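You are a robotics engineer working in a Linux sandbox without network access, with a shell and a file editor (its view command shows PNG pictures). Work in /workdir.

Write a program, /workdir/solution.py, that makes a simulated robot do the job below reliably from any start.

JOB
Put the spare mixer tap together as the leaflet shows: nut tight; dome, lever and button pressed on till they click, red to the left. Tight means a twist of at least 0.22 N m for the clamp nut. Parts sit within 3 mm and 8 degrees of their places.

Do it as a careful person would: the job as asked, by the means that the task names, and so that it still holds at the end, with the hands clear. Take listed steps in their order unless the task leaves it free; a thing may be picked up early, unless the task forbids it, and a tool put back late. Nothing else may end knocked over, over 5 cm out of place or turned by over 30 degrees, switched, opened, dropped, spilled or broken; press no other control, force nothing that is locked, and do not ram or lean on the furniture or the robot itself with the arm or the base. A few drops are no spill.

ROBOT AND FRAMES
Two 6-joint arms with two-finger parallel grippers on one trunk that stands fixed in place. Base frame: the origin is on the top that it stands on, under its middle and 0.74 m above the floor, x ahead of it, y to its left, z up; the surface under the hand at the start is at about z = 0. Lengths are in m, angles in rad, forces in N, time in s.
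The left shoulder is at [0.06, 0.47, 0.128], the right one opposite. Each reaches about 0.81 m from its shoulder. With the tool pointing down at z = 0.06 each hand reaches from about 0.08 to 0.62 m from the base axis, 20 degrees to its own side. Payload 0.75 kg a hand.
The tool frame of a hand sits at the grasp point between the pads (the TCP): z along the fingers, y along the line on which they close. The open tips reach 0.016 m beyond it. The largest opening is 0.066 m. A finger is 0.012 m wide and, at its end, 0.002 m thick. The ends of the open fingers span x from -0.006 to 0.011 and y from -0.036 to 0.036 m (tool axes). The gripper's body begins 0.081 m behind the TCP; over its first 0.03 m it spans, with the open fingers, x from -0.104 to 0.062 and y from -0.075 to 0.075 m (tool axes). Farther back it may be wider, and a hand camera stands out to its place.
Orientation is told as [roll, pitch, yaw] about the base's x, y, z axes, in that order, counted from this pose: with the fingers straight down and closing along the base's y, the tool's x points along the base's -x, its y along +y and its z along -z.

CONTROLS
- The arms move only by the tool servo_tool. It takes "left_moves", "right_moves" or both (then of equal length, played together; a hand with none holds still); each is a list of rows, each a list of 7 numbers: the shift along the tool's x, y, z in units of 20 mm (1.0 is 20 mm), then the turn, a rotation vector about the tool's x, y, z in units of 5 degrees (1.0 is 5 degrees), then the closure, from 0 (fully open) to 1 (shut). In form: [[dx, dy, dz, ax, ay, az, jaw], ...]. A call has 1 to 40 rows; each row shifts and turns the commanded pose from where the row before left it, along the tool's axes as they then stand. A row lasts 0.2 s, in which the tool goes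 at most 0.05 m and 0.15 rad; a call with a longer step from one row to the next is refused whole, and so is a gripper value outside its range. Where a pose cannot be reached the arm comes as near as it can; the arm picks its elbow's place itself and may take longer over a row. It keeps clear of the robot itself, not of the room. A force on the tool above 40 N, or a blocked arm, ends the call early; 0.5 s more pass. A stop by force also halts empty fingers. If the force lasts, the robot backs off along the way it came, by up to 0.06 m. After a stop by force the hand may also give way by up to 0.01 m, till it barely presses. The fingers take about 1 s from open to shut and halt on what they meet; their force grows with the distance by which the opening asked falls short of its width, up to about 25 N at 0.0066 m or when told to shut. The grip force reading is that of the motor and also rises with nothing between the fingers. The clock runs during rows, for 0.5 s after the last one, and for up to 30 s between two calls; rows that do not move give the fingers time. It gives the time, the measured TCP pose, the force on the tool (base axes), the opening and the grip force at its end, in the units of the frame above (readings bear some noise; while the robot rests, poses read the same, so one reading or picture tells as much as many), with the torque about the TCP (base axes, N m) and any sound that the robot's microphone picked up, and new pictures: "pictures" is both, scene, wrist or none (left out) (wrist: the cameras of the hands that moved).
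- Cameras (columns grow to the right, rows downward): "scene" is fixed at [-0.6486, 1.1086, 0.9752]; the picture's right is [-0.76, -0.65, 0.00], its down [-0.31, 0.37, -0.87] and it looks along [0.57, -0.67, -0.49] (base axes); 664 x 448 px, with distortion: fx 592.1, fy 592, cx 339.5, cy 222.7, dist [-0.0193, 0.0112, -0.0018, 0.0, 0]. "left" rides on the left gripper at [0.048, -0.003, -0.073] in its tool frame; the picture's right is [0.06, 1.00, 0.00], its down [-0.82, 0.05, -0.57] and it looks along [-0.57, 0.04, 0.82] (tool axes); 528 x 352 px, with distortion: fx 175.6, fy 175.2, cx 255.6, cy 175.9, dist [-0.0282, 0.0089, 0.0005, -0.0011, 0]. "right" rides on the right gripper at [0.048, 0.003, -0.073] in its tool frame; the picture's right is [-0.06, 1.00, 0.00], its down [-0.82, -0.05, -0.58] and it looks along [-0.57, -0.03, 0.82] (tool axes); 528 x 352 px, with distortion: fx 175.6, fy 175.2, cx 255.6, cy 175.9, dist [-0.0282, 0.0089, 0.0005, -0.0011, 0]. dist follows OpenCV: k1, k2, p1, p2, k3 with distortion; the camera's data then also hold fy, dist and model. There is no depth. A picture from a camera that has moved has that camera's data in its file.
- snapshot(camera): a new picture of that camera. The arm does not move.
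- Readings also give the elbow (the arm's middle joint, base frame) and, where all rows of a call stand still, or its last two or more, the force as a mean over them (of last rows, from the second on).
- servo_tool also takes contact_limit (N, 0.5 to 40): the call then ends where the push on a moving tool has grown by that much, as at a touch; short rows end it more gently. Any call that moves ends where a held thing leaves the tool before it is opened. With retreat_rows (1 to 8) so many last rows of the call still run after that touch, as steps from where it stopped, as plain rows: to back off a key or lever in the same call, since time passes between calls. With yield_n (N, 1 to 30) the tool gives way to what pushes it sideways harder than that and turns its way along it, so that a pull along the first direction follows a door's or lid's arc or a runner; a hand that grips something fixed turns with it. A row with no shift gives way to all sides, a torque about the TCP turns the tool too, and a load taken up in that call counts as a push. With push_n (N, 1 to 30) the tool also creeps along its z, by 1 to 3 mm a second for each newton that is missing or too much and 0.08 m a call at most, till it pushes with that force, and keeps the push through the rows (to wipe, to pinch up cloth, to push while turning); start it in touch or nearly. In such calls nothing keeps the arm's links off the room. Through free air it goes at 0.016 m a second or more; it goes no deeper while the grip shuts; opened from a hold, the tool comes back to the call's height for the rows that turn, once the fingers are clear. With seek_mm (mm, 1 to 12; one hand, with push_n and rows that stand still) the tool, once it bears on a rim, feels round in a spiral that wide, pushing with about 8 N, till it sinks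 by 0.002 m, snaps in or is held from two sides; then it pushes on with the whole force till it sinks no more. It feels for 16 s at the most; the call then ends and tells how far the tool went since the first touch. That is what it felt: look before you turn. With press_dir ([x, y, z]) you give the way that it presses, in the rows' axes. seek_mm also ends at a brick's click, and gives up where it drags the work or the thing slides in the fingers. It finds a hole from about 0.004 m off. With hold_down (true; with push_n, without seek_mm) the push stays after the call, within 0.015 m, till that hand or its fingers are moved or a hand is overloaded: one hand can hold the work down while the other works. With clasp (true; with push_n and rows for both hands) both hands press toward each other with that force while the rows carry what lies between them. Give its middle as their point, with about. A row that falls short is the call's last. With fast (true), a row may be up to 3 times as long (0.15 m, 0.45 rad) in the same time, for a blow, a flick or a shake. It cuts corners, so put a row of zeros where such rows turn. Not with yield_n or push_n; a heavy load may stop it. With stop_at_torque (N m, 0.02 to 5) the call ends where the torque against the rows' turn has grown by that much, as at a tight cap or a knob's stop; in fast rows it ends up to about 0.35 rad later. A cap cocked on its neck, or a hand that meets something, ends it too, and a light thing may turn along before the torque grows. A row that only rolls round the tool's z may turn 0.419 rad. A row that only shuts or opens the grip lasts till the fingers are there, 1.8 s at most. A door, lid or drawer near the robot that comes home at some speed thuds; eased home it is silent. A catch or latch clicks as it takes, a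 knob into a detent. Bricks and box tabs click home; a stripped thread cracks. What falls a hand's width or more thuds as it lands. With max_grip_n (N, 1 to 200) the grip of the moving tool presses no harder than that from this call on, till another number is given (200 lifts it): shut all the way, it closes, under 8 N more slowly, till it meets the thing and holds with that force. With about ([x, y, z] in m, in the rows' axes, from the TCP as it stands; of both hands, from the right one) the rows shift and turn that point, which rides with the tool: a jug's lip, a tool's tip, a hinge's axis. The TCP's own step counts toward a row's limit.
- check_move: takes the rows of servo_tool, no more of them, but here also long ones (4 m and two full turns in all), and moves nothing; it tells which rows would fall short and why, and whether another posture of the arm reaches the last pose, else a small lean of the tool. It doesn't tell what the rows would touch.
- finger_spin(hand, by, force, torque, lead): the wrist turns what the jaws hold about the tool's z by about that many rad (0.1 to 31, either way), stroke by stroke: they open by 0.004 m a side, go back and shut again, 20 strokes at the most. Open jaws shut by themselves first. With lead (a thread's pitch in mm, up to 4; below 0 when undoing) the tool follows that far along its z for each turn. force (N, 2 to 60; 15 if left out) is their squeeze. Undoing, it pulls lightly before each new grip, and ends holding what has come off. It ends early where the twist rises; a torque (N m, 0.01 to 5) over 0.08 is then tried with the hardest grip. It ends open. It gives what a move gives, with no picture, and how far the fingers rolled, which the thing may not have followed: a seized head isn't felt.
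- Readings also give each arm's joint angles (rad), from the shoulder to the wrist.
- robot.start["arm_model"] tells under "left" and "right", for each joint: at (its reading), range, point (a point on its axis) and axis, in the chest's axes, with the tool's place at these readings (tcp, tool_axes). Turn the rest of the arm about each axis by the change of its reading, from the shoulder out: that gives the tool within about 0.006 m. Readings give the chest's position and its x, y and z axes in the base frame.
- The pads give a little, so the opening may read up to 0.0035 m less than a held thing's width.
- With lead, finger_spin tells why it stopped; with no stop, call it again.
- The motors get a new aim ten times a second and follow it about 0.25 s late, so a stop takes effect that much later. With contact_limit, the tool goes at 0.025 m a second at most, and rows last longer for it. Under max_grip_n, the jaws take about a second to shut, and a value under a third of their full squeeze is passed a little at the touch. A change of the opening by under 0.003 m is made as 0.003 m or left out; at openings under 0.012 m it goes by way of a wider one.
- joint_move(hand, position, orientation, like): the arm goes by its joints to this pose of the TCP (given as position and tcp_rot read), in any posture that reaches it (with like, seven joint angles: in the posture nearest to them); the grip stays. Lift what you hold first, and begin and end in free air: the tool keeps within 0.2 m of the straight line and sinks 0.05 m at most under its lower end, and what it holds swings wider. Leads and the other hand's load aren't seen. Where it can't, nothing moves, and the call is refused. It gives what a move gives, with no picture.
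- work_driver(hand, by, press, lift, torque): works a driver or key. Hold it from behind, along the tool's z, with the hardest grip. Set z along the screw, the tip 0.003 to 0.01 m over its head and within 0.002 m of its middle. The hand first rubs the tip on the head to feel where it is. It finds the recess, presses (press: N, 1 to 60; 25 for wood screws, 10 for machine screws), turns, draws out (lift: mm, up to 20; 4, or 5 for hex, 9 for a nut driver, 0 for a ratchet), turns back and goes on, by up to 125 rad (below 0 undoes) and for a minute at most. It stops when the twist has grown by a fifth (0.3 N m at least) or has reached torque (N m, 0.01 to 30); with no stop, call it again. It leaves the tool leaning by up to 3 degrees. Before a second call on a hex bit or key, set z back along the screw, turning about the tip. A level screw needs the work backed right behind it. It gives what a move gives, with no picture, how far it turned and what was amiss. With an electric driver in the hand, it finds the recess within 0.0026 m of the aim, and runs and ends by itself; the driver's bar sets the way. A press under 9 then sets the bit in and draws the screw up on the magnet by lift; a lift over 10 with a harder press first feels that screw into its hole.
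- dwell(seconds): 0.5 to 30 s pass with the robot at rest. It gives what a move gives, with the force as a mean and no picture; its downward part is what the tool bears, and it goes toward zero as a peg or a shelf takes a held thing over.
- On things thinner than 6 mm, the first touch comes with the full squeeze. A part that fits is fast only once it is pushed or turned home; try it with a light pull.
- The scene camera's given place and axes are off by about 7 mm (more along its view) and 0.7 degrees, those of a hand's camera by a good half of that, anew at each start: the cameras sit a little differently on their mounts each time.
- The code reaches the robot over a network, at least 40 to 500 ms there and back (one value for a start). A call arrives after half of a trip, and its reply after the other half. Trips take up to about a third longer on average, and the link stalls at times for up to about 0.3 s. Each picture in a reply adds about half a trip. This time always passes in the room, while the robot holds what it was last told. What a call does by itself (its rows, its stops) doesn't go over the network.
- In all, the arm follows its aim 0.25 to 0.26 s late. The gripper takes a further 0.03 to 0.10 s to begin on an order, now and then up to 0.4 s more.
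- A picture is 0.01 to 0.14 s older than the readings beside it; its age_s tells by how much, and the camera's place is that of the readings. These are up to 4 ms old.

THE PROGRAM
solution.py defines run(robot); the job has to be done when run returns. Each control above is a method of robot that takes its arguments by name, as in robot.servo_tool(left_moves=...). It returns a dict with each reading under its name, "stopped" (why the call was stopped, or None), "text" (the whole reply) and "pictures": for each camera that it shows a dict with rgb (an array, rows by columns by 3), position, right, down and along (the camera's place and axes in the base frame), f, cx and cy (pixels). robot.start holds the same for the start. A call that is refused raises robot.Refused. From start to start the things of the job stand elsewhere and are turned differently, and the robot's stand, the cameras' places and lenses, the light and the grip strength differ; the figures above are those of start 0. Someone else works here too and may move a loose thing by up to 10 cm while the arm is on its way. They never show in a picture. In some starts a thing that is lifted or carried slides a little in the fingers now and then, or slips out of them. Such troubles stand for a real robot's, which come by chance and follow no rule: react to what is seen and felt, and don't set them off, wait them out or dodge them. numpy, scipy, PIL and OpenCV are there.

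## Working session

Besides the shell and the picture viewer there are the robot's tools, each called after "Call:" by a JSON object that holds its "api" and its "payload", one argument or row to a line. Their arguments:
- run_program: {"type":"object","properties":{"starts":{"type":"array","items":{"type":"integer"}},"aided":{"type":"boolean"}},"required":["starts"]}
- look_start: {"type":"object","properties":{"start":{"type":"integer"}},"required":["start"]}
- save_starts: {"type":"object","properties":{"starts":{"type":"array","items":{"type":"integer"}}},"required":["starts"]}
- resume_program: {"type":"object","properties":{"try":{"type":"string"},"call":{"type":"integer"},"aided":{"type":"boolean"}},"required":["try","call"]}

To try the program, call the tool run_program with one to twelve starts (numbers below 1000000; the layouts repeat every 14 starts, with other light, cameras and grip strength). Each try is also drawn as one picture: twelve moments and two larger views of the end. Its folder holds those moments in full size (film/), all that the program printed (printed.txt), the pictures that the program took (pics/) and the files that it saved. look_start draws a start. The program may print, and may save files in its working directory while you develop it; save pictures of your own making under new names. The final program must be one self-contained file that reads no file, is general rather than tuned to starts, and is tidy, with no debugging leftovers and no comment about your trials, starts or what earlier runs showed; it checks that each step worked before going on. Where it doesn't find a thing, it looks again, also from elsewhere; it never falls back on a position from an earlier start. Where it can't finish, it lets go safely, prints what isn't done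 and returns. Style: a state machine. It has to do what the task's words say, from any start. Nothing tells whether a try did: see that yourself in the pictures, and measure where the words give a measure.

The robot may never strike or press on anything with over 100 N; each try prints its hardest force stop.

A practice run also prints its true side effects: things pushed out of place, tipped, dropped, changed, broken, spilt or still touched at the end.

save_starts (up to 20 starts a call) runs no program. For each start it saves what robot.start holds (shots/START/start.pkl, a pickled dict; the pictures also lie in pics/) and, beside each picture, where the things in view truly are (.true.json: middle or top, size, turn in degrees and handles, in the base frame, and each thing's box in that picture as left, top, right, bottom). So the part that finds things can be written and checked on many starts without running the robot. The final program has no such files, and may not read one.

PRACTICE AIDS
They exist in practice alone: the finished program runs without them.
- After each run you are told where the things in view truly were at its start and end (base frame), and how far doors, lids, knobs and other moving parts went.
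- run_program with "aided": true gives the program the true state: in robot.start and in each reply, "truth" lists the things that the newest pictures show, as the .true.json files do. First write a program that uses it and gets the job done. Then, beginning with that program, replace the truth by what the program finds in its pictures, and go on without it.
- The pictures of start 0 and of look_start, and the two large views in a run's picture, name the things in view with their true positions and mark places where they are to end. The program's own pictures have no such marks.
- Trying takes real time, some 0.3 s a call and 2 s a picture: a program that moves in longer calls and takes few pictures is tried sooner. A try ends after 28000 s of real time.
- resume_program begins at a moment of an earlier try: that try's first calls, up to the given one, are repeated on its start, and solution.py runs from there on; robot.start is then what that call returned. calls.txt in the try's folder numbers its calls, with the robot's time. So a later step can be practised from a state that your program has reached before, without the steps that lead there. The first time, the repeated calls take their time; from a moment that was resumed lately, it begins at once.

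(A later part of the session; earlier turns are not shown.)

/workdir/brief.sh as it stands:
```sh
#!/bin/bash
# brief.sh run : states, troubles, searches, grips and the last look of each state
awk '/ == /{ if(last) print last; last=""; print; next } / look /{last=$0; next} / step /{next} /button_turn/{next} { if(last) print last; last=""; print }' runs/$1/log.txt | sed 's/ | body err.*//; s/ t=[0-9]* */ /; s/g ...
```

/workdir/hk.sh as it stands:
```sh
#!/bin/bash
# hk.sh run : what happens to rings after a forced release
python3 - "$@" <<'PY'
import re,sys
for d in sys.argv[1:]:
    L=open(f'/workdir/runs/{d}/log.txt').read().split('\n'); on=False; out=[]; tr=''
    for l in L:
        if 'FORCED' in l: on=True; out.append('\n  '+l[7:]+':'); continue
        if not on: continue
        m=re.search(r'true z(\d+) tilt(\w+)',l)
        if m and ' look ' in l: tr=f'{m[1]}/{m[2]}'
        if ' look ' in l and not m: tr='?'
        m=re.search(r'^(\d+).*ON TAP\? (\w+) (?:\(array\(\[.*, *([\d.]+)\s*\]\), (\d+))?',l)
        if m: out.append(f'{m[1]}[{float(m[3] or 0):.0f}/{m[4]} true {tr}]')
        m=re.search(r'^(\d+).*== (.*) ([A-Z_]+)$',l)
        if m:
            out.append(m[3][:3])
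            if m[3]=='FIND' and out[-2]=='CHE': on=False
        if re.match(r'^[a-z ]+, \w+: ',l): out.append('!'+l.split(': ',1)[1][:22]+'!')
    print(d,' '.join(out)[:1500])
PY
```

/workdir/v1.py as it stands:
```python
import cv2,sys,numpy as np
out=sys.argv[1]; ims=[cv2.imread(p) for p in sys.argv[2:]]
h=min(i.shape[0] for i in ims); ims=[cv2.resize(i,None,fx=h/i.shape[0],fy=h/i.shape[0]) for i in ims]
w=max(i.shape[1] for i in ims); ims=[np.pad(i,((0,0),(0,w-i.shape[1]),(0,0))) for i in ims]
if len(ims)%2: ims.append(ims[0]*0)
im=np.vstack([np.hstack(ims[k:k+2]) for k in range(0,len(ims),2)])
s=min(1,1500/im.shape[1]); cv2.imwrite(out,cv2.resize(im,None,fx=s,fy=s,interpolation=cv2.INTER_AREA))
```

Call:
{"api": "run_program", "payload": {
  "starts": [1,4,5,3,16,20,25,26],
  "aided": true
}}

```text
start 1: the program ran to its end; ended at 587 s after 307 calls; force stops 1, the hardest at 40 N; side effects: none; picture: runs/090_start1/film.png
truly, at the start (base frame, m): tap body middle [0.29, -0.002, 0.054], turned 135.0 degrees; base seal middle [0.249, 0.197, 0.014], turned -91.0 degrees; chrome plinth middle [0.252, -0.218, 0.009], turned -89.0 degrees; bearing ring middle [0.337, 0.196, 0.015], turned -91.0 degrees; swivel spout middle [0.371, 0.283, 0.033], turned -91.0 degrees; bearing ring middle [0.425, 0.194, 0.015], turned -91.0 degrees; tap cartridge middle [0.428, -0.303, 0.036], turned -89.0 degrees; clamp nut middle [0.34, -0.216, 0.012], turned -89.0 degrees; chrome dome middle [0.428, -0.214, 0.015], turned -89.0 degrees; tap lever middle [0.294, -0.305, 0.018], turned -89.0 degrees; index button middle [0.26, 0.381, 0.006], turned 152.0 degrees; yellow tray middle [0.341, -0.26, 0.006], turned -89.0 degrees; green tray middle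 [0.337, 0.24, 0.013], turned -91.0 degrees; tap leaflet middle [0.604, -0.001, 0.133], turned -90.0 degrees; yellow tea towel middle [0.288, -0.587, 0.028], its own corners [[0.285, -0.63, 0.001], [0.256, -0.708, 0.001], [0.338, -0.592, 0.001], [0.334, -0.452, 0.001]], 19% lying open
truly, at the end (base frame, m): tap body middle [0.29, -0.004, 0.054], turned 135.0 degrees; base seal middle [0.29, -0.003, 0.034], turned -89.0 degrees; chrome plinth middle [0.29, -0.003, 0.041], turned -86.0 degrees; bearing ring middle [0.29, -0.004, 0.094], turned -111.0 degrees; swivel spout middle [0.334, 0.041, 0.079], turned 135.0 degrees; bearing ring middle [0.29, -0.003, 0.049], turned -124.0 degrees; tap cartridge middle [0.428, -0.303, 0.036], turned -89.0 degrees; clamp nut middle [0.34, -0.216, 0.012], turned -89.0 degrees; chrome dome middle [0.428, -0.214, 0.015], turned -89.0 degrees; tap lever middle [0.294, -0.305, 0.018], turned -89.0 degrees; index button middle [0.26, 0.381, 0.006], turned 152.0 degrees; green tray middle [0.337, 0.24, 0.013], turned -91.0 degrees; yellow tray middle [0.341, -0.26, 0.006], turned -89.0 degrees; tap leaflet middle [0.604, -0.001, 0.133], turned -90.0 degrees; yellow tea towel middle [0.288, -0.587, 0.028], its own corners [[0.285, -0.63, 0.001], [0.256, -0.708, 0.001], [0.338, -0.592, 0.001], [0.334, -0.452, 0.001]], 19% lying open

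start 4: the program ran to its end; ended at 508 s after 289 calls; force stops 1, the hardest at 44 N; side effects: none; picture: runs/090_start4/film.png
truly, at the start (base frame, m): tap body middle [0.314, -0.042, 0.054], turned -24.0 degrees; base seal middle [0.209, 0.193, 0.014], turned -89.0 degrees; chrome plinth middle [0.202, -0.221, 0.009], turned -90.0 degrees; bearing ring middle [0.297, 0.194, 0.015], turned -89.0 degrees; swivel spout middle [0.328, 0.283, 0.033], turned -89.0 degrees; bearing ring middle [0.385, 0.196, 0.015], turned -89.0 degrees; tap cartridge middle [0.377, -0.309, 0.036], turned -90.0 degrees; clamp nut middle [0.29, -0.221, 0.012], turned -90.0 degrees; chrome dome middle [0.378, -0.221, 0.015], turned -90.0 degrees; tap lever middle [0.242, -0.309, 0.018], turned -90.0 degrees; index button middle [0.166, 0.35, 0.006], turned -124.0 degrees; yellow tray middle [0.29, -0.265, 0.006], turned -90.0 degrees; green tray middle [0.296, 0.238, 0.013], turned -89.0 degrees; tap leaflet middle [0.565, 0.019, 0.133], turned -90.0 degrees; yellow tea towel middle [0.238, -0.587, 0.028], its own corners [[0.235, -0.63, 0.001], [0.206, -0.708, 0.001], [0.288, -0.592, 0.001], [0.284, -0.453, 0.001]], 19% lying open
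truly, at the end (base frame, m): tap body middle [0.313, -0.041, 0.054], turned -23.0 degrees; base seal middle [0.313, -0.04, 0.034], turned -134.0 degrees; chrome plinth middle [0.314, -0.041, 0.041], turned -91.0 degrees; bearing ring middle [0.314, -0.041, 0.094], turned -107.0 degrees; swivel spout middle [0.289, -0.099, 0.079], turned -22.0 degrees; bearing ring middle [0.313, -0.041, 0.049], turned -94.0 degrees; tap cartridge middle [0.377, -0.309, 0.036], turned -90.0 degrees; clamp nut middle [0.29, -0.221, 0.012], turned -90.0 degrees; chrome dome middle [0.378, -0.221, 0.015], turned -90.0 degrees; tap lever middle [0.242, -0.309, 0.018], turned -90.0 degrees; index button middle [0.166, 0.35, 0.006], turned -124.0 degrees; yellow tray middle [0.29, -0.265, 0.006], turned -90.0 degrees; green tray middle [0.296, 0.239, 0.013], turned -89.0 degrees; tap leaflet middle [0.565, 0.019, 0.133], turned -90.0 degrees; yellow tea towel middle [0.238, -0.587, 0.028], its own corners [[0.235, -0.63, 0.001], [0.206, -0.708, 0.001], [0.288, -0.592, 0.001], [0.284, -0.453, 0.001]], 19% lying open

start 5: the program ran to its end; ended at 863 s after 397 calls; force stops 2, the hardest at 41 N; side effects: none; picture: runs/090_start5/film.png
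truly, at the start (base frame, m): tap body middle [0.294, -0.041, 0.054], turned 3.0 degrees; base seal middle [0.256, 0.189, 0.014], turned -88.0 degrees; chrome plinth middle [0.253, -0.223, 0.009], turned -87.0 degrees; bearing ring middle [0.344, 0.192, 0.015], turned -88.0 degrees; swivel spout middle [0.373, 0.281, 0.033], turned -88.0 degrees; bearing ring middle [0.432, 0.195, 0.015], turned -88.0 degrees; tap cartridge middle [0.432, -0.301, 0.036], turned -87.0 degrees; clamp nut middle [0.341, -0.218, 0.012], turned -87.0 degrees; chrome dome middle [0.429, -0.213, 0.015], turned -87.0 degrees; tap lever middle [0.298, -0.309, 0.018], turned -87.0 degrees; index button middle [0.217, 0.272, 0.01], turned 145.0 degrees; green tray middle [0.343, 0.236, 0.013], turned -88.0 degrees; yellow tray middle [0.343, -0.262, 0.006], turned -87.0 degrees; tap leaflet middle [0.603, -0.001, 0.133], turned -90.0 degrees
truly, at the end (base frame, m): tap body middle [0.294, -0.041, 0.054], turned 3.0 degrees; base seal middle [0.295, -0.041, 0.034], turned -98.0 degrees; chrome plinth middle [0.295, -0.041, 0.041], turned -70.0 degrees; bearing ring middle [0.295, -0.041, 0.094], turned 151.0 degrees; swivel spout middle [0.297, -0.104, 0.079], turned 3.0 degrees; bearing ring middle [0.295, -0.041, 0.049], turned -122.0 degrees; tap cartridge middle [0.432, -0.301, 0.036], turned -87.0 degrees; clamp nut middle [0.341, -0.218, 0.012], turned -87.0 degrees; chrome dome middle [0.429, -0.213, 0.015], turned -87.0 degrees; tap lever middle [0.298, -0.309, 0.018], turned -87.0 degrees; index button middle [0.217, 0.272, 0.01], turned 145.0 degrees; yellow tray middle [0.343, -0.262, 0.006], turned -87.0 degrees; green tray middle [0.343, 0.236, 0.013], turned -88.0 degrees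; tap leaflet middle [0.603, -0.001, 0.133], turned -90.0 degrees; yellow tea towel middle [0.288, -0.587, 0.028], its own corners [[0.285, -0.63, 0.001], [0.256, -0.708, 0.001], [0.338, -0.592, 0.001], [0.334, -0.452, 0.001]], 19% lying open

start 3: the program ran to its end; ended at 617 s after 327 calls; force stops 1, the hardest at 43 N; side effects: none; picture: runs/090_start3/film.png
truly, at the start (base frame, m): tap body middle [0.282, 0.0, 0.054], turned -130.0 degrees; base seal middle [0.252, 0.191, 0.014], turned -90.0 degrees; chrome plinth middle [0.252, -0.221, 0.009], turned -90.0 degrees; bearing ring middle [0.34, 0.191, 0.015], turned -90.0 degrees; swivel spout middle [0.372, 0.279, 0.033], turned -90.0 degrees; bearing ring middle [0.428, 0.191, 0.015], turned -90.0 degrees; tap cartridge middle [0.427, -0.309, 0.036], turned -90.0 degrees; clamp nut middle [0.34, -0.221, 0.012], turned -90.0 degrees; chrome dome middle [0.428, -0.221, 0.015], turned -90.0 degrees; tap lever middle [0.292, -0.309, 0.018], turned -90.0 degrees; index button middle [0.271, 0.378, 0.006], turned 40.0 degrees; green tray middle [0.34, 0.235, 0.013], turned -90.0 degrees; yellow tray middle [0.34, -0.265, 0.006], turned -90.0 degrees; tap leaflet middle [0.606, -0.002, 0.133], turned -87.0 degrees
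truly, at the end (base frame, m): tap body middle [0.282, 0.0, 0.054], turned -130.0 degrees; base seal middle [0.282, -0.001, 0.034], turned -86.0 degrees; chrome plinth middle [0.282, -0.001, 0.041], turned -70.0 degrees; bearing ring middle [0.281, 0.0, 0.094], turned -104.0 degrees; swivel spout middle [0.234, 0.04, 0.079], turned -130.0 degrees; bearing ring middle [0.281, -0.001, 0.049], turned -122.0 degrees; tap cartridge middle [0.427, -0.309, 0.036], turned -90.0 degrees; clamp nut middle [0.34, -0.221, 0.012], turned -90.0 degrees; chrome dome middle [0.428, -0.221, 0.015], turned -90.0 degrees; tap lever middle [0.292, -0.309, 0.018], turned -90.0 degrees; index button middle [0.271, 0.378, 0.006], turned 40.0 degrees; green tray middle [0.339, 0.235, 0.013], turned -90.0 degrees; yellow tray middle [0.34, -0.265, 0.006], turned -90.0 degrees; yellow tea towel middle [0.288, -0.587, 0.028], its own corners [[0.285, -0.63, 0.001], [0.256, -0.708, 0.001], [0.338, -0.592, 0.001], [0.334, -0.453, 0.001]], 19% lying open; tap leaflet middle [0.606, -0.002, 0.133], turned -87.0 degrees

start 16: the program ran to its end; ended at 750 s after 345 calls; force stops 0; side effects: none; picture: runs/090_start16/film.png
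truly, at the start (base frame, m): tap body middle [0.36, -0.014, 0.054], turned 50.0 degrees; base seal middle [0.252, 0.191, 0.014], turned -90.0 degrees; chrome plinth middle [0.243, -0.206, 0.009], turned -91.0 degrees; bearing ring middle [0.34, 0.191, 0.015], turned -90.0 degrees; swivel spout middle [0.372, 0.279, 0.033], turned -90.0 degrees; bearing ring middle [0.428, 0.191, 0.015], turned -90.0 degrees; tap cartridge middle [0.416, -0.296, 0.036], turned -91.0 degrees; clamp nut middle [0.331, -0.207, 0.012], turned -91.0 degrees; chrome dome middle [0.419, -0.208, 0.015], turned -91.0 degrees; tap lever middle [0.282, -0.294, 0.018], turned -91.0 degrees; index button middle [0.23, 0.359, 0.006], turned -160.0 degrees; yellow tray middle [0.33, -0.251, 0.006], turned -91.0 degrees; green tray middle [0.34, 0.235, 0.013], turned -90.0 degrees; tap leaflet middle [0.615, -0.015, 0.133], turned -90.0 degrees; yellow tea towel middle [0.288, -0.587, 0.028], its own corners [[0.285, -0.63, 0.001], [0.256, -0.708, 0.001], [0.338, -0.592, 0.001], [0.334, -0.452, 0.001]], 19% lying open
truly, at the end (base frame, m): tap body middle [0.359, -0.016, 0.054], turned 50.0 degrees; base seal middle [0.358, -0.016, 0.034], turned -104.0 degrees; chrome plinth middle [0.359, -0.016, 0.041], turned -93.0 degrees; bearing ring middle [0.359, -0.016, 0.094], turned -101.0 degrees; swivel spout middle [0.407, -0.056, 0.079], turned 51.0 degrees; bearing ring middle [0.359, -0.016, 0.049], turned -95.0 degrees; tap cartridge middle [0.416, -0.296, 0.036], turned -91.0 degrees; clamp nut middle [0.331, -0.207, 0.012], turned -91.0 degrees; chrome dome middle [0.419, -0.208, 0.015], turned -91.0 degrees; tap lever middle [0.282, -0.294, 0.018], turned -91.0 degrees; index button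 middle [0.23, 0.359, 0.006], turned -160.0 degrees; green tray middle [0.34, 0.235, 0.013], turned -90.0 degrees; yellow tray middle [0.33, -0.251, 0.006], turned -91.0 degrees; tap leaflet middle [0.615, -0.015, 0.133], turned -90.0 degrees; yellow tea towel middle [0.288, -0.587, 0.028], its own corners [[0.285, -0.63, 0.001], [0.256, -0.708, 0.001], [0.338, -0.592, 0.001], [0.334, -0.452, 0.001]], 19% lying open

start 20: the program ran to its end; ended at 494 s after 290 calls; force stops 1, the hardest at 44 N; side effects: none; picture: runs/090_start20/film.png
truly, at the start (base frame, m): tap body middle [0.284, -0.021, 0.054], turned 114.0 degrees; base seal middle [0.261, 0.187, 0.014], turned -88.0 degrees; chrome plinth middle [0.245, -0.236, 0.009], turned -88.0 degrees; bearing ring middle [0.349, 0.19, 0.015], turned -88.0 degrees; swivel spout middle [0.378, 0.279, 0.033], turned -88.0 degrees; bearing ring middle [0.437, 0.193, 0.015], turned -88.0 degrees; tap cartridge middle [0.423, -0.319, 0.036], turned -88.0 degrees; clamp nut middle [0.333, -0.234, 0.012], turned -88.0 degrees; chrome dome middle [0.421, -0.231, 0.015], turned -88.0 degrees; tap lever middle [0.289, -0.323, 0.018], turned -88.0 degrees; index button middle [0.276, 0.376, 0.006], turned -89.0 degrees; yellow tray middle [0.335, -0.277, 0.006], turned -88.0 degrees; green tray middle [0.348, 0.234, 0.013], turned -88.0 degrees; tap leaflet middle [0.61, -0.052, 0.133], turned -89.0 degrees
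truly, at the end (base frame, m): tap body middle [0.283, -0.02, 0.054], turned 114.0 degrees; base seal middle [0.283, -0.019, 0.034], turned -95.0 degrees; chrome plinth middle [0.283, -0.019, 0.041], turned -69.0 degrees; bearing ring middle [0.283, -0.02, 0.094], turned -109.0 degrees; swivel spout middle [0.341, 0.004, 0.079], turned 112.0 degrees; bearing ring middle [0.283, -0.02, 0.049], turned -129.0 degrees; tap cartridge middle [0.423, -0.319, 0.036], turned -88.0 degrees; clamp nut middle [0.333, -0.234, 0.012], turned -88.0 degrees; chrome dome middle [0.421, -0.231, 0.015], turned -88.0 degrees; tap lever middle [0.289, -0.323, 0.018], turned -88.0 degrees; index button middle [0.276, 0.376, 0.006], turned -89.0 degrees; yellow tray middle [0.335, -0.277, 0.006], turned -88.0 degrees; green tray middle [0.347, 0.234, 0.013], turned -88.0 degrees; yellow tea towel middle [0.288, -0.587, 0.028], its own corners [[0.285, -0.63, 0.001], [0.256, -0.708, 0.001], [0.338, -0.592, 0.001], [0.334, -0.452, 0.001]], 19% lying open; tap leaflet middle [0.61, -0.052, 0.133], turned -89.0 degrees

start 25: the program ran to its end; ended at 2248 s after 598 calls; force stops 0; side effects: tidy was pushed out of place; picture: runs/090_start25/film.png
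truly, at the start (base frame, m): tap body middle [0.397, -0.018, 0.054], turned 70.0 degrees; base seal middle [0.262, 0.172, 0.014], turned -82.0 degrees; chrome plinth middle [0.251, -0.212, 0.009], turned -94.0 degrees; bearing ring middle [0.349, 0.184, 0.015], turned -82.0 degrees; swivel spout middle [0.369, 0.276, 0.033], turned -82.0 degrees; bearing ring middle [0.436, 0.196, 0.015], turned -82.0 degrees; tap cartridge middle [0.419, -0.311, 0.036], turned -94.0 degrees; clamp nut middle [0.338, -0.218, 0.012], turned -94.0 degrees; chrome dome middle [0.426, -0.223, 0.015], turned -94.0 degrees; tap lever middle [0.285, -0.303, 0.018], turned -94.0 degrees; index button middle [0.214, 0.25, 0.01], turned -9.0 degrees; yellow tray middle [0.336, -0.262, 0.006], turned -94.0 degrees; green tray middle [0.343, 0.228, 0.013], turned -82.0 degrees; tap leaflet middle [0.616, -0.016, 0.133], turned -90.0 degrees; yellow tea towel middle [0.288, -0.587, 0.028], its own corners [[0.285, -0.63, 0.001], [0.256, -0.708, 0.001], [0.338, -0.592, 0.001], [0.334, -0.453, 0.001]], 19% lying open
truly, at the end (base frame, m): tap body middle [0.396, -0.019, 0.054], turned 70.0 degrees; base seal middle [0.395, -0.019, 0.034], turned -84.0 degrees; chrome plinth middle [0.396, -0.018, 0.041], turned -98.0 degrees; bearing ring middle [0.396, -0.019, 0.049], turned -89.0 degrees; swivel spout middle [0.428, 0.027, 0.048], turned 54.0 degrees; bearing ring middle [0.436, 0.196, 0.015], turned -82.0 degrees; tap cartridge middle [0.419, -0.311, 0.036], turned -94.0 degrees; clamp nut middle [0.338, -0.218, 0.012], turned -94.0 degrees; chrome dome middle [0.426, -0.223, 0.015], turned -94.0 degrees; tap lever middle [0.285, -0.303, 0.018], turned -94.0 degrees; index button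 middle [0.214, 0.25, 0.01], turned -9.0 degrees; yellow tray middle [0.336, -0.262, 0.006], turned -94.0 degrees; green tray middle [0.343, 0.228, 0.013], turned -82.0 degrees; yellow tea towel middle [0.288, -0.587, 0.028], its own corners [[0.285, -0.63, 0.001], [0.256, -0.708, 0.001], [0.338, -0.592, 0.001], [0.334, -0.453, 0.001]], 19% lying open

start 26: the program ran to its end; ended at 657 s after 344 calls; force stops 0; side effects: none; picture: runs/090_start26/film.png
truly, at the start (base frame, m): tap body middle [0.331, 0.006, 0.054], turned 74.0 degrees; base seal middle [0.252, 0.191, 0.014], turned -90.0 degrees; chrome plinth middle [0.257, -0.203, 0.009], turned -96.0 degrees; bearing ring middle [0.34, 0.191, 0.015], turned -90.0 degrees; swivel spout middle [0.372, 0.279, 0.033], turned -90.0 degrees; bearing ring middle [0.428, 0.191, 0.015], turned -90.0 degrees; tap cartridge middle [0.422, -0.307, 0.036], turned -96.0 degrees; clamp nut middle [0.345, -0.211, 0.012], turned -96.0 degrees; chrome dome middle [0.432, -0.22, 0.015], turned -96.0 degrees; tap lever middle [0.289, -0.294, 0.018], turned -96.0 degrees; index button middle [0.25, 0.309, 0.01], turned 174.0 degrees; yellow tray middle [0.34, -0.255, 0.006], turned -96.0 degrees; green tray middle [0.34, 0.235, 0.013], turned -90.0 degrees; tap leaflet middle [0.615, -0.015, 0.133], turned -90.0 degrees
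truly, at the end (base frame, m): tap body middle [0.317, 0.008, 0.054], turned 71.0 degrees; base seal middle [0.318, 0.009, 0.034], turned -81.0 degrees; chrome plinth middle [0.318, 0.009, 0.041], turned -93.0 degrees; bearing ring middle [0.317, 0.009, 0.049], turned -150.0 degrees; swivel spout middle [0.377, -0.012, 0.079], turned 71.0 degrees; bearing ring middle [0.317, 0.008, 0.094], turned 58.0 degrees; tap cartridge middle [0.422, -0.307, 0.036], turned -96.0 degrees; clamp nut middle [0.345, -0.211, 0.012], turned -96.0 degrees; chrome dome middle [0.432, -0.22, 0.015], turned -96.0 degrees; tap lever middle [0.289, -0.294, 0.018], turned -96.0 degrees; index button middle [0.25, 0.309, 0.01], turned 174.0 degrees; green tray middle [0.34, 0.235, 0.013], turned -90.0 degrees; yellow tray middle [0.34, -0.255, 0.006], turned -96.0 degrees; tap leaflet middle [0.615, -0.015, 0.133], turned -90.0 degrees; yellow tea towel middle [0.288, -0.587, 0.028], its own corners [[0.285, -0.63, 0.001], [0.256, -0.708, 0.001], [0.338, -0.592, 0.001], [0.334, -0.452, 0.001]], 19% lying open
```

```bash
cd /workdir && ./hk.sh $(ls runs | grep ^090)
```

```text
090_start1 
  base seal 2.1 123: 45[102/48 true 87/29] FAS 63[102/22 true ?] CHE FIN 
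  lower bearing ring 2.8 252: 176[100/24 true 86/25] FAS 192[101/16 true ?] CHE FIN 
  upper bearing ring 1.7 50: FAS CHE
090_start16 
  base seal 1.8 49: 45[101/30 true 84/29] FAS 62[102/21 true ?] CHE 84[86/3 true 79/9] !it is not down in its ! REC 89[86/4 true 79/9] FAS CHE FIN 
  lower bearing ring 2.1 39: !the fingers do not hol! REC 211[102/21 true ?] FAS CHE FIN 
  upper bearing ring 2.3 343: FAS CHE
090_start20 
  base seal 3.1 354: 61[102/21 true 89/21] FAS CHE FIN 
  lower bearing ring 1.9 63: 180[47/0 true 46/0] FAS CHE FIN 
  upper bearing ring 1.8 298: 273[101/20 true 89/22] FAS CHE
090_start25 
  base seal 4.5 228: 62[104/4 true 102/6] FAS CHE 83[86/2 true 77/9] !it is not down in its ! REC 88[83/2 true 77/9] FAS CHE FIN 
  lower bearing ring 2.4 328: 208[101/21 true 89/21] FAS CHE FIN
090_start26 
  base seal 3.1 75: 44[103/35 true 89/26] FAS 64[101/22 true ?] CHE FIN 
  lower bearing ring 3.0 45: !the fingers do not hol! REC 188[97/66 true ?] FAS 205[0/None true ?] !it is not seen on the ! REC FIN PIC CAR SET FAS CHE FIN 
  upper bearing ring 1.5 222: FAS CHE
090_start3 
  base seal 3.9 86: 44[103/30 true 84/30] FAS 57[103/20 true ?] CHE FIN 
  lower bearing ring 2.6 296: 171[101/23 true 88/24] FAS CHE 188[101/23 true 87/23] !it is not down in its ! REC 193[101/23 true 87/23] FAS CHE 209[46/0 true 46/0] FIN PIC CAR SET FAS CHE FIN 
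  upper bearing ring 1.7 142: 310[101/14 true 91/16] FAS CHE
090_start4 
  base seal 1.6 47: 45[102/18 true 91/19] FAS CHE 68[86/4 true 82/9] !it is not down in its ! REC 73[88/6 true 82/9] FAS CHE FIN 
  lower bearing ring 1.7 182: FAS CHE FIN 
  upper bearing ring 1.7 8: FAS CHE
090_start5 
  base seal 3.2 269: 52[101/36 true 86/35] FAS 69[102/23 true ?] CHE 92[82/3 true 81/3] !it is not down in its ! REC 97[82/3 true 81/3] FAS CHE FIN 
  lower bearing ring 2.7 342: 218[100/12 true 95/13] FAS CHE FIN 
  upper bearing ring 1.9 57: FAS CHE
```

```bash
cd /workdir && ./brief.sh 090_start25 150 | sed -n '/swivel spout FIND/,$p' | head -70
```

```text
235 == swivel spout FIND
238 look l g0.94 body:0.73 |
238 search [(0.84, 433, 280, -81), (0.52, 427, 200, 17), (0.38, 401, -41, 30)]
238 == swivel spout PICK
249 look l spout:0.63 | spout err [ 3.3 -2.4 -0.1] y-0 true z4 tilt0
250 grip (0, 200) -> 52.2
253 look l g0.68 spout:0.75 | spout err [ 2.6 -1.5 0.2] y-0 true z48 tilt0
253 == swivel spout CARRY
 >> 254 servo_tool ['stopped in row 40 (left hand): the held thing left the tool
swivel spout, carry: stopped in row 40 (left hand): the held thing left the tool
254 == swivel spout RECOVER
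255 grip (14.0,) -> 14.0
259 look l g1.0 y0.93 body:0.65 |
259 ON TAP? False 
259 == swivel spout FIND
261 look l g0.87 y1.0 body:0.75 |
261 search [(0.79, 387, 58, 50), (0.5, 394, -15, 68), (0.44, 740, 187, -28)]
261 fallen 1 [(0.49, 431, 25, 43, 17), (0.38, 434, 29, 38, 170), (0.34, 459, 25, 85, 53), (0.21, 448, -73, 54, 91), (0.2, 458, -59, 50, 88)]
270 look l g1.0 y1.0 body:0.64 |
270 fallen 3 [(0.21, 430, 25, 45, 18), (0.11, 430, 24, 38, 169), (0.09, 432, 22, 41, 172), (0.05, 438, 31, 52, 95), (0.02, 442, 28, 51, 95)]
273 look r g0.89 y0.92 body:0.75 |
273 search [(0.74, 387, 63, 42), (0.58, 395, -22, 86), (0.51, 429, 166, -8)]
273 fallen 1 [(0.48, 432, 34, 44, 165), (0.3, 517, 5, 74, 43), (0.24, 431, 28, 55, 3), (0.22, 441, 19, 57, 2), (0.22, 524, 15, 24, 113)]
283 look l g1.0 y1.0 body:0.62 |
283 fallen 3 [(0.22, 430, 25, 45, 18), (0.19, 434, 31, 47, 18), (0.12, 428, 22, 40, 169), (0.02, 436, 31, 40, 84), (0.02, 439, 29, 51, 90)]
285 look l g0.86 y0.82 body:0.65 |
285 search [(0.44, 393, 58, 42), (0.42, 796, 189, -94), (0.36, 330, -185, 128)]
285 fallen 1 [(0.14, 377, -42, 55, 0), (0.12, 165, -110, 24, 176), (0.11, 169, -90, 27, 177), (0.11, 395, -79, 92, 41), (0.08, 398, -46, 55, 85)]
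288 look r g1.0 y0.76 body:0.76 |
288 search [(0.55, 692, -321, 79), (0.53, 442, -14, 28), (0.47, 391, -24, -165)]
288 fallen 1 [(0.49, 422, -17, 90, 42), (0.4, 424, -59, 86, 43), (0.22, 403, 33, 59, 4), (0.19, 199, 74, 27, 90), (0.15, 185, 92, 32, 161)]
297 look r g0.96 body:0.72 |
297 fallen 3 [(0.34, 431, 20, 51, 14), (0.18, 437, 28, 40, 165), (0.06, 495, -16, 32, 95), (0.02, 460, -34, 99, 49), (0.01, 489, -18, 42, 97)]
297 look r g1.0 body:0.73 spout:0.76 | centre err [ 5.4 -3.2 -1.6] tilt 18 true 19
297 == swivel spout PICK
307 look r g0.77 body:0.44 spout:0.78 | centre err [ 4.9 -3.6 -0.7] tilt 19 true 19
308 grip (0, 200) -> 0.0
swivel spout, pick: the fingers do not hold it
308 == swivel spout RECOVER
309 grip (14.0,) -> 14.0
310 == swivel spout FIND
313 look l g0.97 y1.0 body:0.7 |
313 search [(0.71, 390, 57, 49), (0.45, 396, -16, 73), (0.41, 747, 187, 104)]
313 fallen 1 [(0.23, 479, -55, 42, 178), (0.21, 472, -51, 47, 10), (0.21, 459, -88, 43, 177), (0.2, 477, -60, 56, 1), (0.18, 448, -71, 54, 92)]
323 look r body:0.73 |
323 fallen 3 [(0.14, 508, -56, 70, 51), (0.09, 490, -14, 33, 3), (0.09, 507, -40, 52, 168), (0.08, 490, -12, 33, 4), (0.06, 488, -19, 42, 96)]
325 look r g0.88 y0.79 body:0.76 |
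325 search [(0.71, 390, 61, 42), (0.57, 397, -23, 86), (0.47, 430, 166, 73)]
325 fallen 1 [(0.45, 440, 78, 41, 161), (0.29, 427, 5, 92, 45), (0.22, 518, 13, 38, 84), (0.22, 431, 28, 55, 3), (0.21, 435, 26, 44, 175)]
335 look l g1.0 body:0.75 |
335 fallen 3 [(0.35, 434, 28, 47, 18), (0.17, 434, 26, 40, 168), (0.15, 433, 23, 40, 170), (0.06, 441, 29, 48, 94), (0.05, 447, 18, 97, 52)]
335 look l g1.0 body:0.79 spout:0.68 | centre err [5.3 0. 0.9] tilt 18 true 19
335 == swivel spout PICK
346 look r g0.73 body:0.49 spout:0.76 | centre err [ 3.8 -3.5 -0.4] tilt 18 true 19
347 grip (0, 200) -> 0.0
swivel spout, pick: the fingers do not hold it
347 == swivel spout RECOVER
348 grip (14.0,) -> 13.799999999999999
349 == swivel spout FIND
352 look l g1.0 y1.0 body:0.75 |
352 search [(0.79, 389, 57, 50), (0.47, 396, -16, 73), (0.44, 746, 185, -28)]
352 fallen 1 [(0.38, 466, 22, 77, 52), (0.21, 473, -68, 58, 2), (0.21, 464, -82, 45, 176), (0.2, 469, -75, 43, 177), (0.18, 451, -70, 61, 91)]
361 look l y1.0 body:0.74 |
361 fallen 3 [(0.1, 433, 28, 47, 19), (0.06, 433, 19, 40, 174), (0.06, 435, 29, 48, 19), (0.02, 440, 31, 52, 97), (0.01, 440, 23, 45, 89)]
364 look r g0.88 y0.88 body:0.76 |
364 search [(0.69, 389, 61, 42), (0.56, 396, -23, 162), (0.52, 429, 163, -6)]
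364 fallen 1 [(0.37, 473, 5, 76, 77), (0.3, 432, 0, 93, 45), (0.25, 519, 14, 36, 83), (0.24, 432, 27, 56, 2), (0.23, 432, 27, 45, 175)]
374 look l y0.94 body:0.71 |
374 fallen 3 [(0.13, 432, 24, 44, 17), (0.05, 434, 19, 39, 177), (0.01, 441, 30, 54, 10), (-0.01, 463, 52, 107, 57), (-0.01, 431, 19, 50, 93)]
376 look l g0.69 y0.83 body:0.63 |
```

View /workdir/runs/090_start25/film.png

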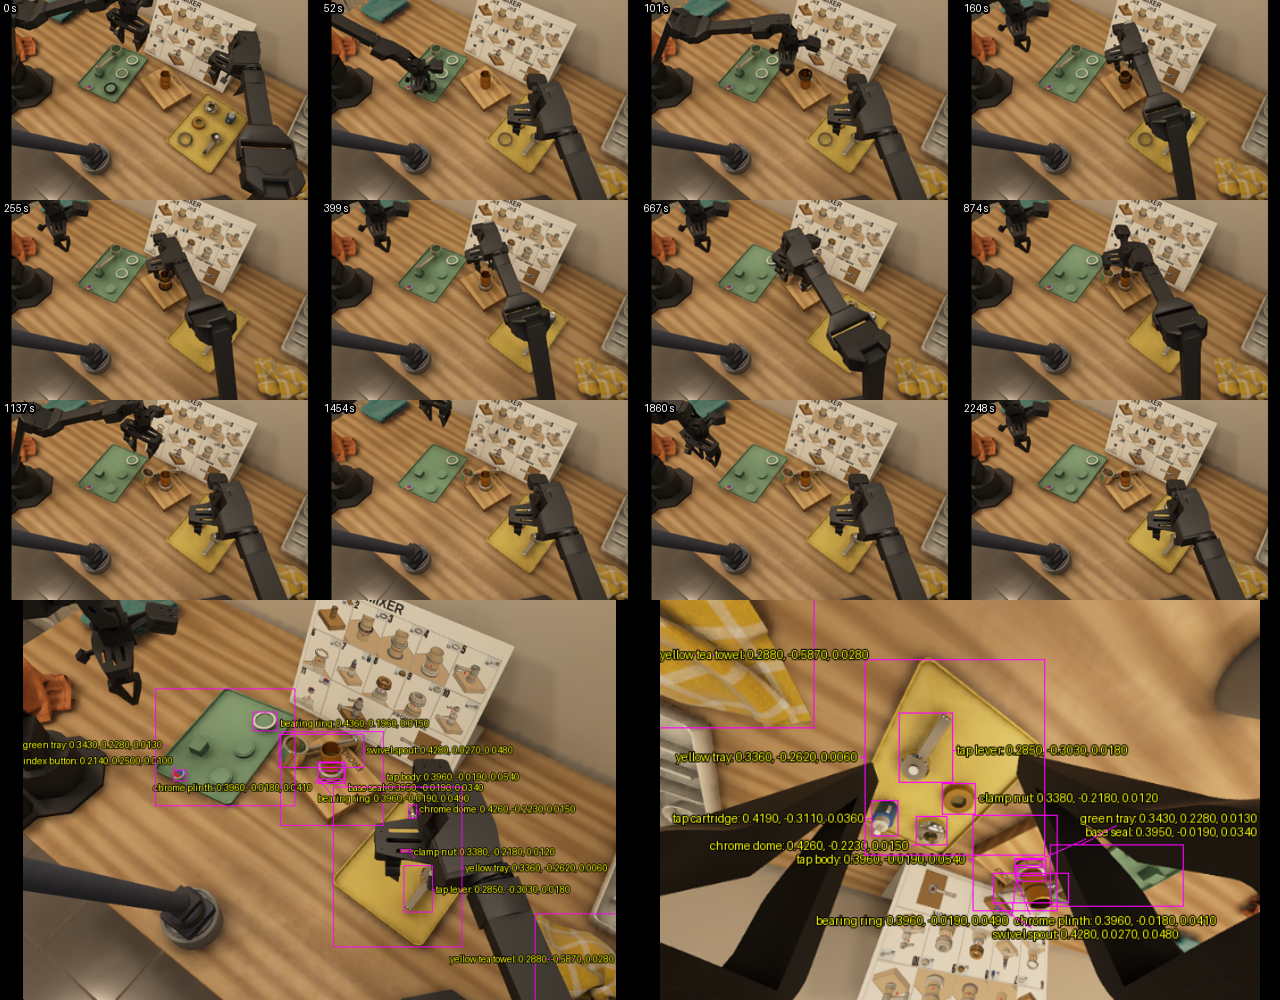

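```bash
cd /workdir && sed -n '/^297 .*PICK/,/^308 .*RECOVER/p' runs/090_start25/log.txt | cut -c1-150; grep -n ">>" runs/090_start25/log.txt | cut -c1-170 | head -20; grep -E "^[a-z ]+, [a-z_]+:" runs/090_start25/log.txt | cut -c1-100; ls runs/090_start25/o_30*; python3 v1.py v/a.png runs/090_start25/o_301.jpg runs/090_start25/o_307.jpg runs/090_start25/film/06*.png runs/090_start25/film/08*.png; sed -n '/^def grip_pose/,/^def best_meeting/p' src/h_parts.py
```

```text
297 t=680 == swivel spout PICK
300 t=704 look r green:0.75 body:0.69 spout:0.78  | centre err [ 5.3 -3.1 -1.1] tilt 18 true 19 | 
302 t=706 look r green:0.75 body:0.62 spout:0.8  | centre err [ 5.1 -3.4 -0.9] tilt 19 true 19 | 
304 t=709 look r green:0.78 body:0.5 spout:0.76  | centre err [ 5.  -3.6 -0.7] tilt 19 true 19 | 
305 t=711    step z85.3 e[1.2 -1.8 2.5] lead 2.1 op 66.0 F[-5 -2] lean 31 roll -3 
306 t=713    step z84.6 e[3.3 -5.6 12.2] lead 14.2 op 65.9 F[-2 3] lean 32 roll -3 
307 t=714 look r green:0.77 body:0.44 spout:0.78  | centre err [ 4.9 -3.6 -0.7] tilt 19 true 19 | 
308 t=716 grip (0, 200) -> 0.0
swivel spout, pick: the fingers do not hold it
308 t=716 == swivel spout RECOVER
226:   >> 254 servo_tool ['stopped in row 40 (left hand): the held thing left the tool; the commanded pose is now the measured one']
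428:   >> 536 servo_tool ["right hand out of reach, approached as far as the arm can: row 1 (row 1: the arm can't take that pose from this posture; short by 0.0 m and 0.0
455:   >> 567 servo_tool ["right hand out of reach, approached as far as the arm can: row 1 (row 1: the arm can't take that pose from this posture; short by 0.0 m and 0.0
base seal, check: it is not down in its place
swivel spout, carry: stopped in row 40 (left hand): the held thing left the tool; the commanded pose
swivel spout, pick: the fingers do not hold it
swivel spout, pick: the fingers do not hold it
swivel spout, pick: no hand can take it to the tap
swivel spout, lift_fallen: the fingers do not hold it
swivel spout, recover: the right arm cannot go there
swivel spout, lift_fallen: the fingers do not hold it
swivel spout, recover: the right arm cannot go there
swivel spout, lift_fallen: the fingers do not hold it
runs/090_start25/o_300.jpg
runs/090_start25/o_302.jpg
runs/090_start25/o_304.jpg
runs/090_start25/o_307.jpg
def grip_pose(part, frame, axes):
    """The tool's pose that holds a part with the middle of the pads' ends."""
    point = placed(frame, UP * part.hold) - part.aside * unit(np.cross(frame[:3, 2], heading(tool_yaw(axes))))
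    return pose(point - axes @ (PADS - part.depth * UP), axes)


def backed_off(tool, over, gap):
    """A gripping tool, with a part's top so far over its tips, drawn up and then back till there is a gap."""
    return raised(tool, over + np.clip(gap, -over, 15)) @ pose(-UP * max(gap - 15, 0))


def wide_of(width):
    """The opening with which the fingers go round something."""
    return min(width + 15, WIDEST)


def is_slanted(part, frame):
    return part.fallen is not None and tilt_of(frame) > 0.12


def swing_to_front(tap, turn):
    """How far a spout with this turn on the tap has to swing, never by way of the far side."""
    front = wrap(yaw_of(tap) + np.pi / 2)
    return front - wrap(front + turn)


def best_turn(hand, bench, part, held, bend):
    """The cost and the turn on the tap that suit an arm which holds a part so; None if it reaches none."""
    tap = bench.tap.pose()
    roll = tool_yaw(tap @ inverse(held)) - hand.outward(tap[:3, 3])
    turns = np.zeros(1) if part.keyed else np.r_[0, np.radians(np.arange(-60, 61, 20)) - roll]
    costs = 0.15 * np.abs(wrap(roll + turns)) + 0.25 * part.swivels * (turns != 0)
    if part.shape is SPOUT:
        nozzle = tap[0, 3] + 150 * np.sin(yaw_of(tap) + turns)
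        costs += 0.1 * np.abs(swing_to_front(tap, turns)) + np.maximum(nozzle - max(nozzle[0], 460), 0) / 50
    for cost, turn in sorted(zip(costs, turns)):
        tools = [tap @ pose(UP * height) @ turned(turn) @ inverse(held) for height in (bench.clearance(), part.rest)]
        if hand.reaches(*tools, bend=bend):
            return cost, turn
    return None


def best_grip(hand, bench, part, grips, favoured=0.0):
    """The cost and the tool's axes of the best grip on the piece, or None.  favoured is a roll of the wrist."""
    frame, slanted = bench.piece.pose(), is_slanted(part, bench.piece.pose())
    frame = frame if slanted else pose(frame[:3, 3]) @ turned(yaw_of(frame))
    outward, gap, options = hand.outward(frame[:3, 3]), wide_of(part.width), []
    for lean in LEANS:
        for angle, cost in grips:
            axes = frame[:3, :3] @ tool_axes(angle, lean)
            roll = abs(wrap(tool_yaw(axes) - outward - favoured))
            options.append((max(lean, lean_of(axes)) + cost + 0.05 * roll, axes, lean))
    best, short = None, set()
    for cost, axes, lean in sorted(options, key=lambda option: option[0]):
        if best and cost > best[0] - 0.01:
            break
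        tool = grip_pose(part, frame, axes)
        if lean in short or not (bench.leaves_room(tool) and hand.reaches(tool, raised(tool, bench.clearance()))):
            continue
        if slanted and not (bench.clears_floor(tool, gap) and hand.strain(tool, tool @ pose(-100 * UP)) < np.inf):
            continue
        turn = best_turn(hand, bench, part, inverse(tool) @ frame, 0.63)
        if turn is None and not part.keyed:
            short.add(lean)
        if turn is None:
            continue
        cost += turn[0] + bench.straddles(tool, gap)
        near = pose(-8 * heading(outward)) @ tool
        way = raised(near, 150), raised(near @ pose(-85 * UP), 30), near @ turned(0.1), raised(near, -8) @ turned(-0.1)
        if (best is None or cost < best[0]) and hand.clears_body(*way):
            best = cost, axes
    return best


def best_meeting(giver, taker, bench, part, held):[ WARN:0@0.009] global loadsave.cpp:275 findDecoder imread_('runs/090_start25/o_301.jpg'): can't open/read file: check file path/integrity
Traceback (most recent call last):
  File "/workdir/v1.py", line 3, in <module>
    h=min(i.shape[0] for i in ims); ims=[cv2.resize(i,None,fx=h/i.shape[0],fy=h/i.shape[0]) for i in ims]
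  File "/workdir/v1.py", line 3, in <genexpr>
    h=min(i.shape[0] for i in ims); ims=[cv2.resize(i,None,fx=h/i.shape[0],fy=h/i.shape[0]) for i in ims]
          ^^^^^^^
AttributeError: 'NoneType' object has no attribute 'shape'
```

```bash
cd /workdir && python3 v1.py v/a.png runs/090_start25/o_304.jpg runs/090_start25/o_307.jpg runs/090_start25/film/05*.png runs/090_start25/film/11*.png; sed -n '/LIFT_FALLEN/,$p' runs/090_start25/log.txt | head -24 | cut -c1-150
```

```text
520 t=2010 == swivel spout LIFT_FALLEN
525 t=2037 look r spout:0.59  | centre err [  63.2 -560.7  -21.3] tilt 88 true 19 | 
527 t=2039 look r spout:0.54  | centre err [  63.7 -560.6  -22.8] tilt 89 true 19 | 
529 t=2042 look r spout:0.26  | centre err [  63.7 -560.6  -22.8] tilt 89 true 19 | 
530 t=2044    step z42.2 e[0.1 -0.9 1.5] lead -0.1 op 34.5 F[0 -1] lean 1 roll -6 
531 t=2046    step z24.0 e[0.2 -0.8 4.2] lead 4.2 op 34.7 F[1 6] lean 1 roll -6 
532 t=2048    step z23.9 e[0.9 -0.5 4.2] lead 8.3 op 34.7 F[-6 7] lean 1 roll -6 
533 t=2049    step z23.9 e[0.9 -0.3 4.2] lead 12.5 op 34.7 F[-8 12] lean 1 roll -6 
534 t=2050 look r spout:0.31  | centre err [  63.7 -560.6  -22.8] tilt 89 true 19 | 
535 t=2051 grip (0, 200) -> 5.1000000000000005
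swivel spout, lift_fallen: the fingers do not hold it
535 t=2051 == swivel spout RECOVER
   >> 536 servo_tool ["right hand out of reach, approached as far as the arm can: row 1 (row 1: the arm can't take that pose from this posture; short 
swivel spout, recover: the right arm cannot go there
536 t=2053 == swivel spout RECOVER
537 t=2055 grip (32.599999999999994,) -> 32.599999999999994
538 t=2058 == swivel spout FIND
540 t=2062 look r yellow:0.97 body:1.0  |  | 
540 t=2062 search [(0.45, 429, -240, -112), (0.28, 428, -319, -167), (0.21, 419, -395, -115)]
540 t=2062 fallen 1 [(0.41, 434, -494, 69, 49), (0.33, 494, -526, 17, 89), (0.33, 494, -526, 19, 91), (0.3, 482, -528, 20, 171), (0.29, 487, -526, 19,
543 t=2097 look r yellow:1.0  |  | 
546 t=2101 look r yellow:1.0  |  | 
549 t=2104 look r yellow:0.93  |  | 
549 t=2104 fallen 3 [(0.28, 494, -548, 22, 77), (0.26, 494, -547, 19, 83), (0.18, 496, -556, 24, 162), (0.18, 480, -539, 62, 42), (0.17, 482, -535, 23
```

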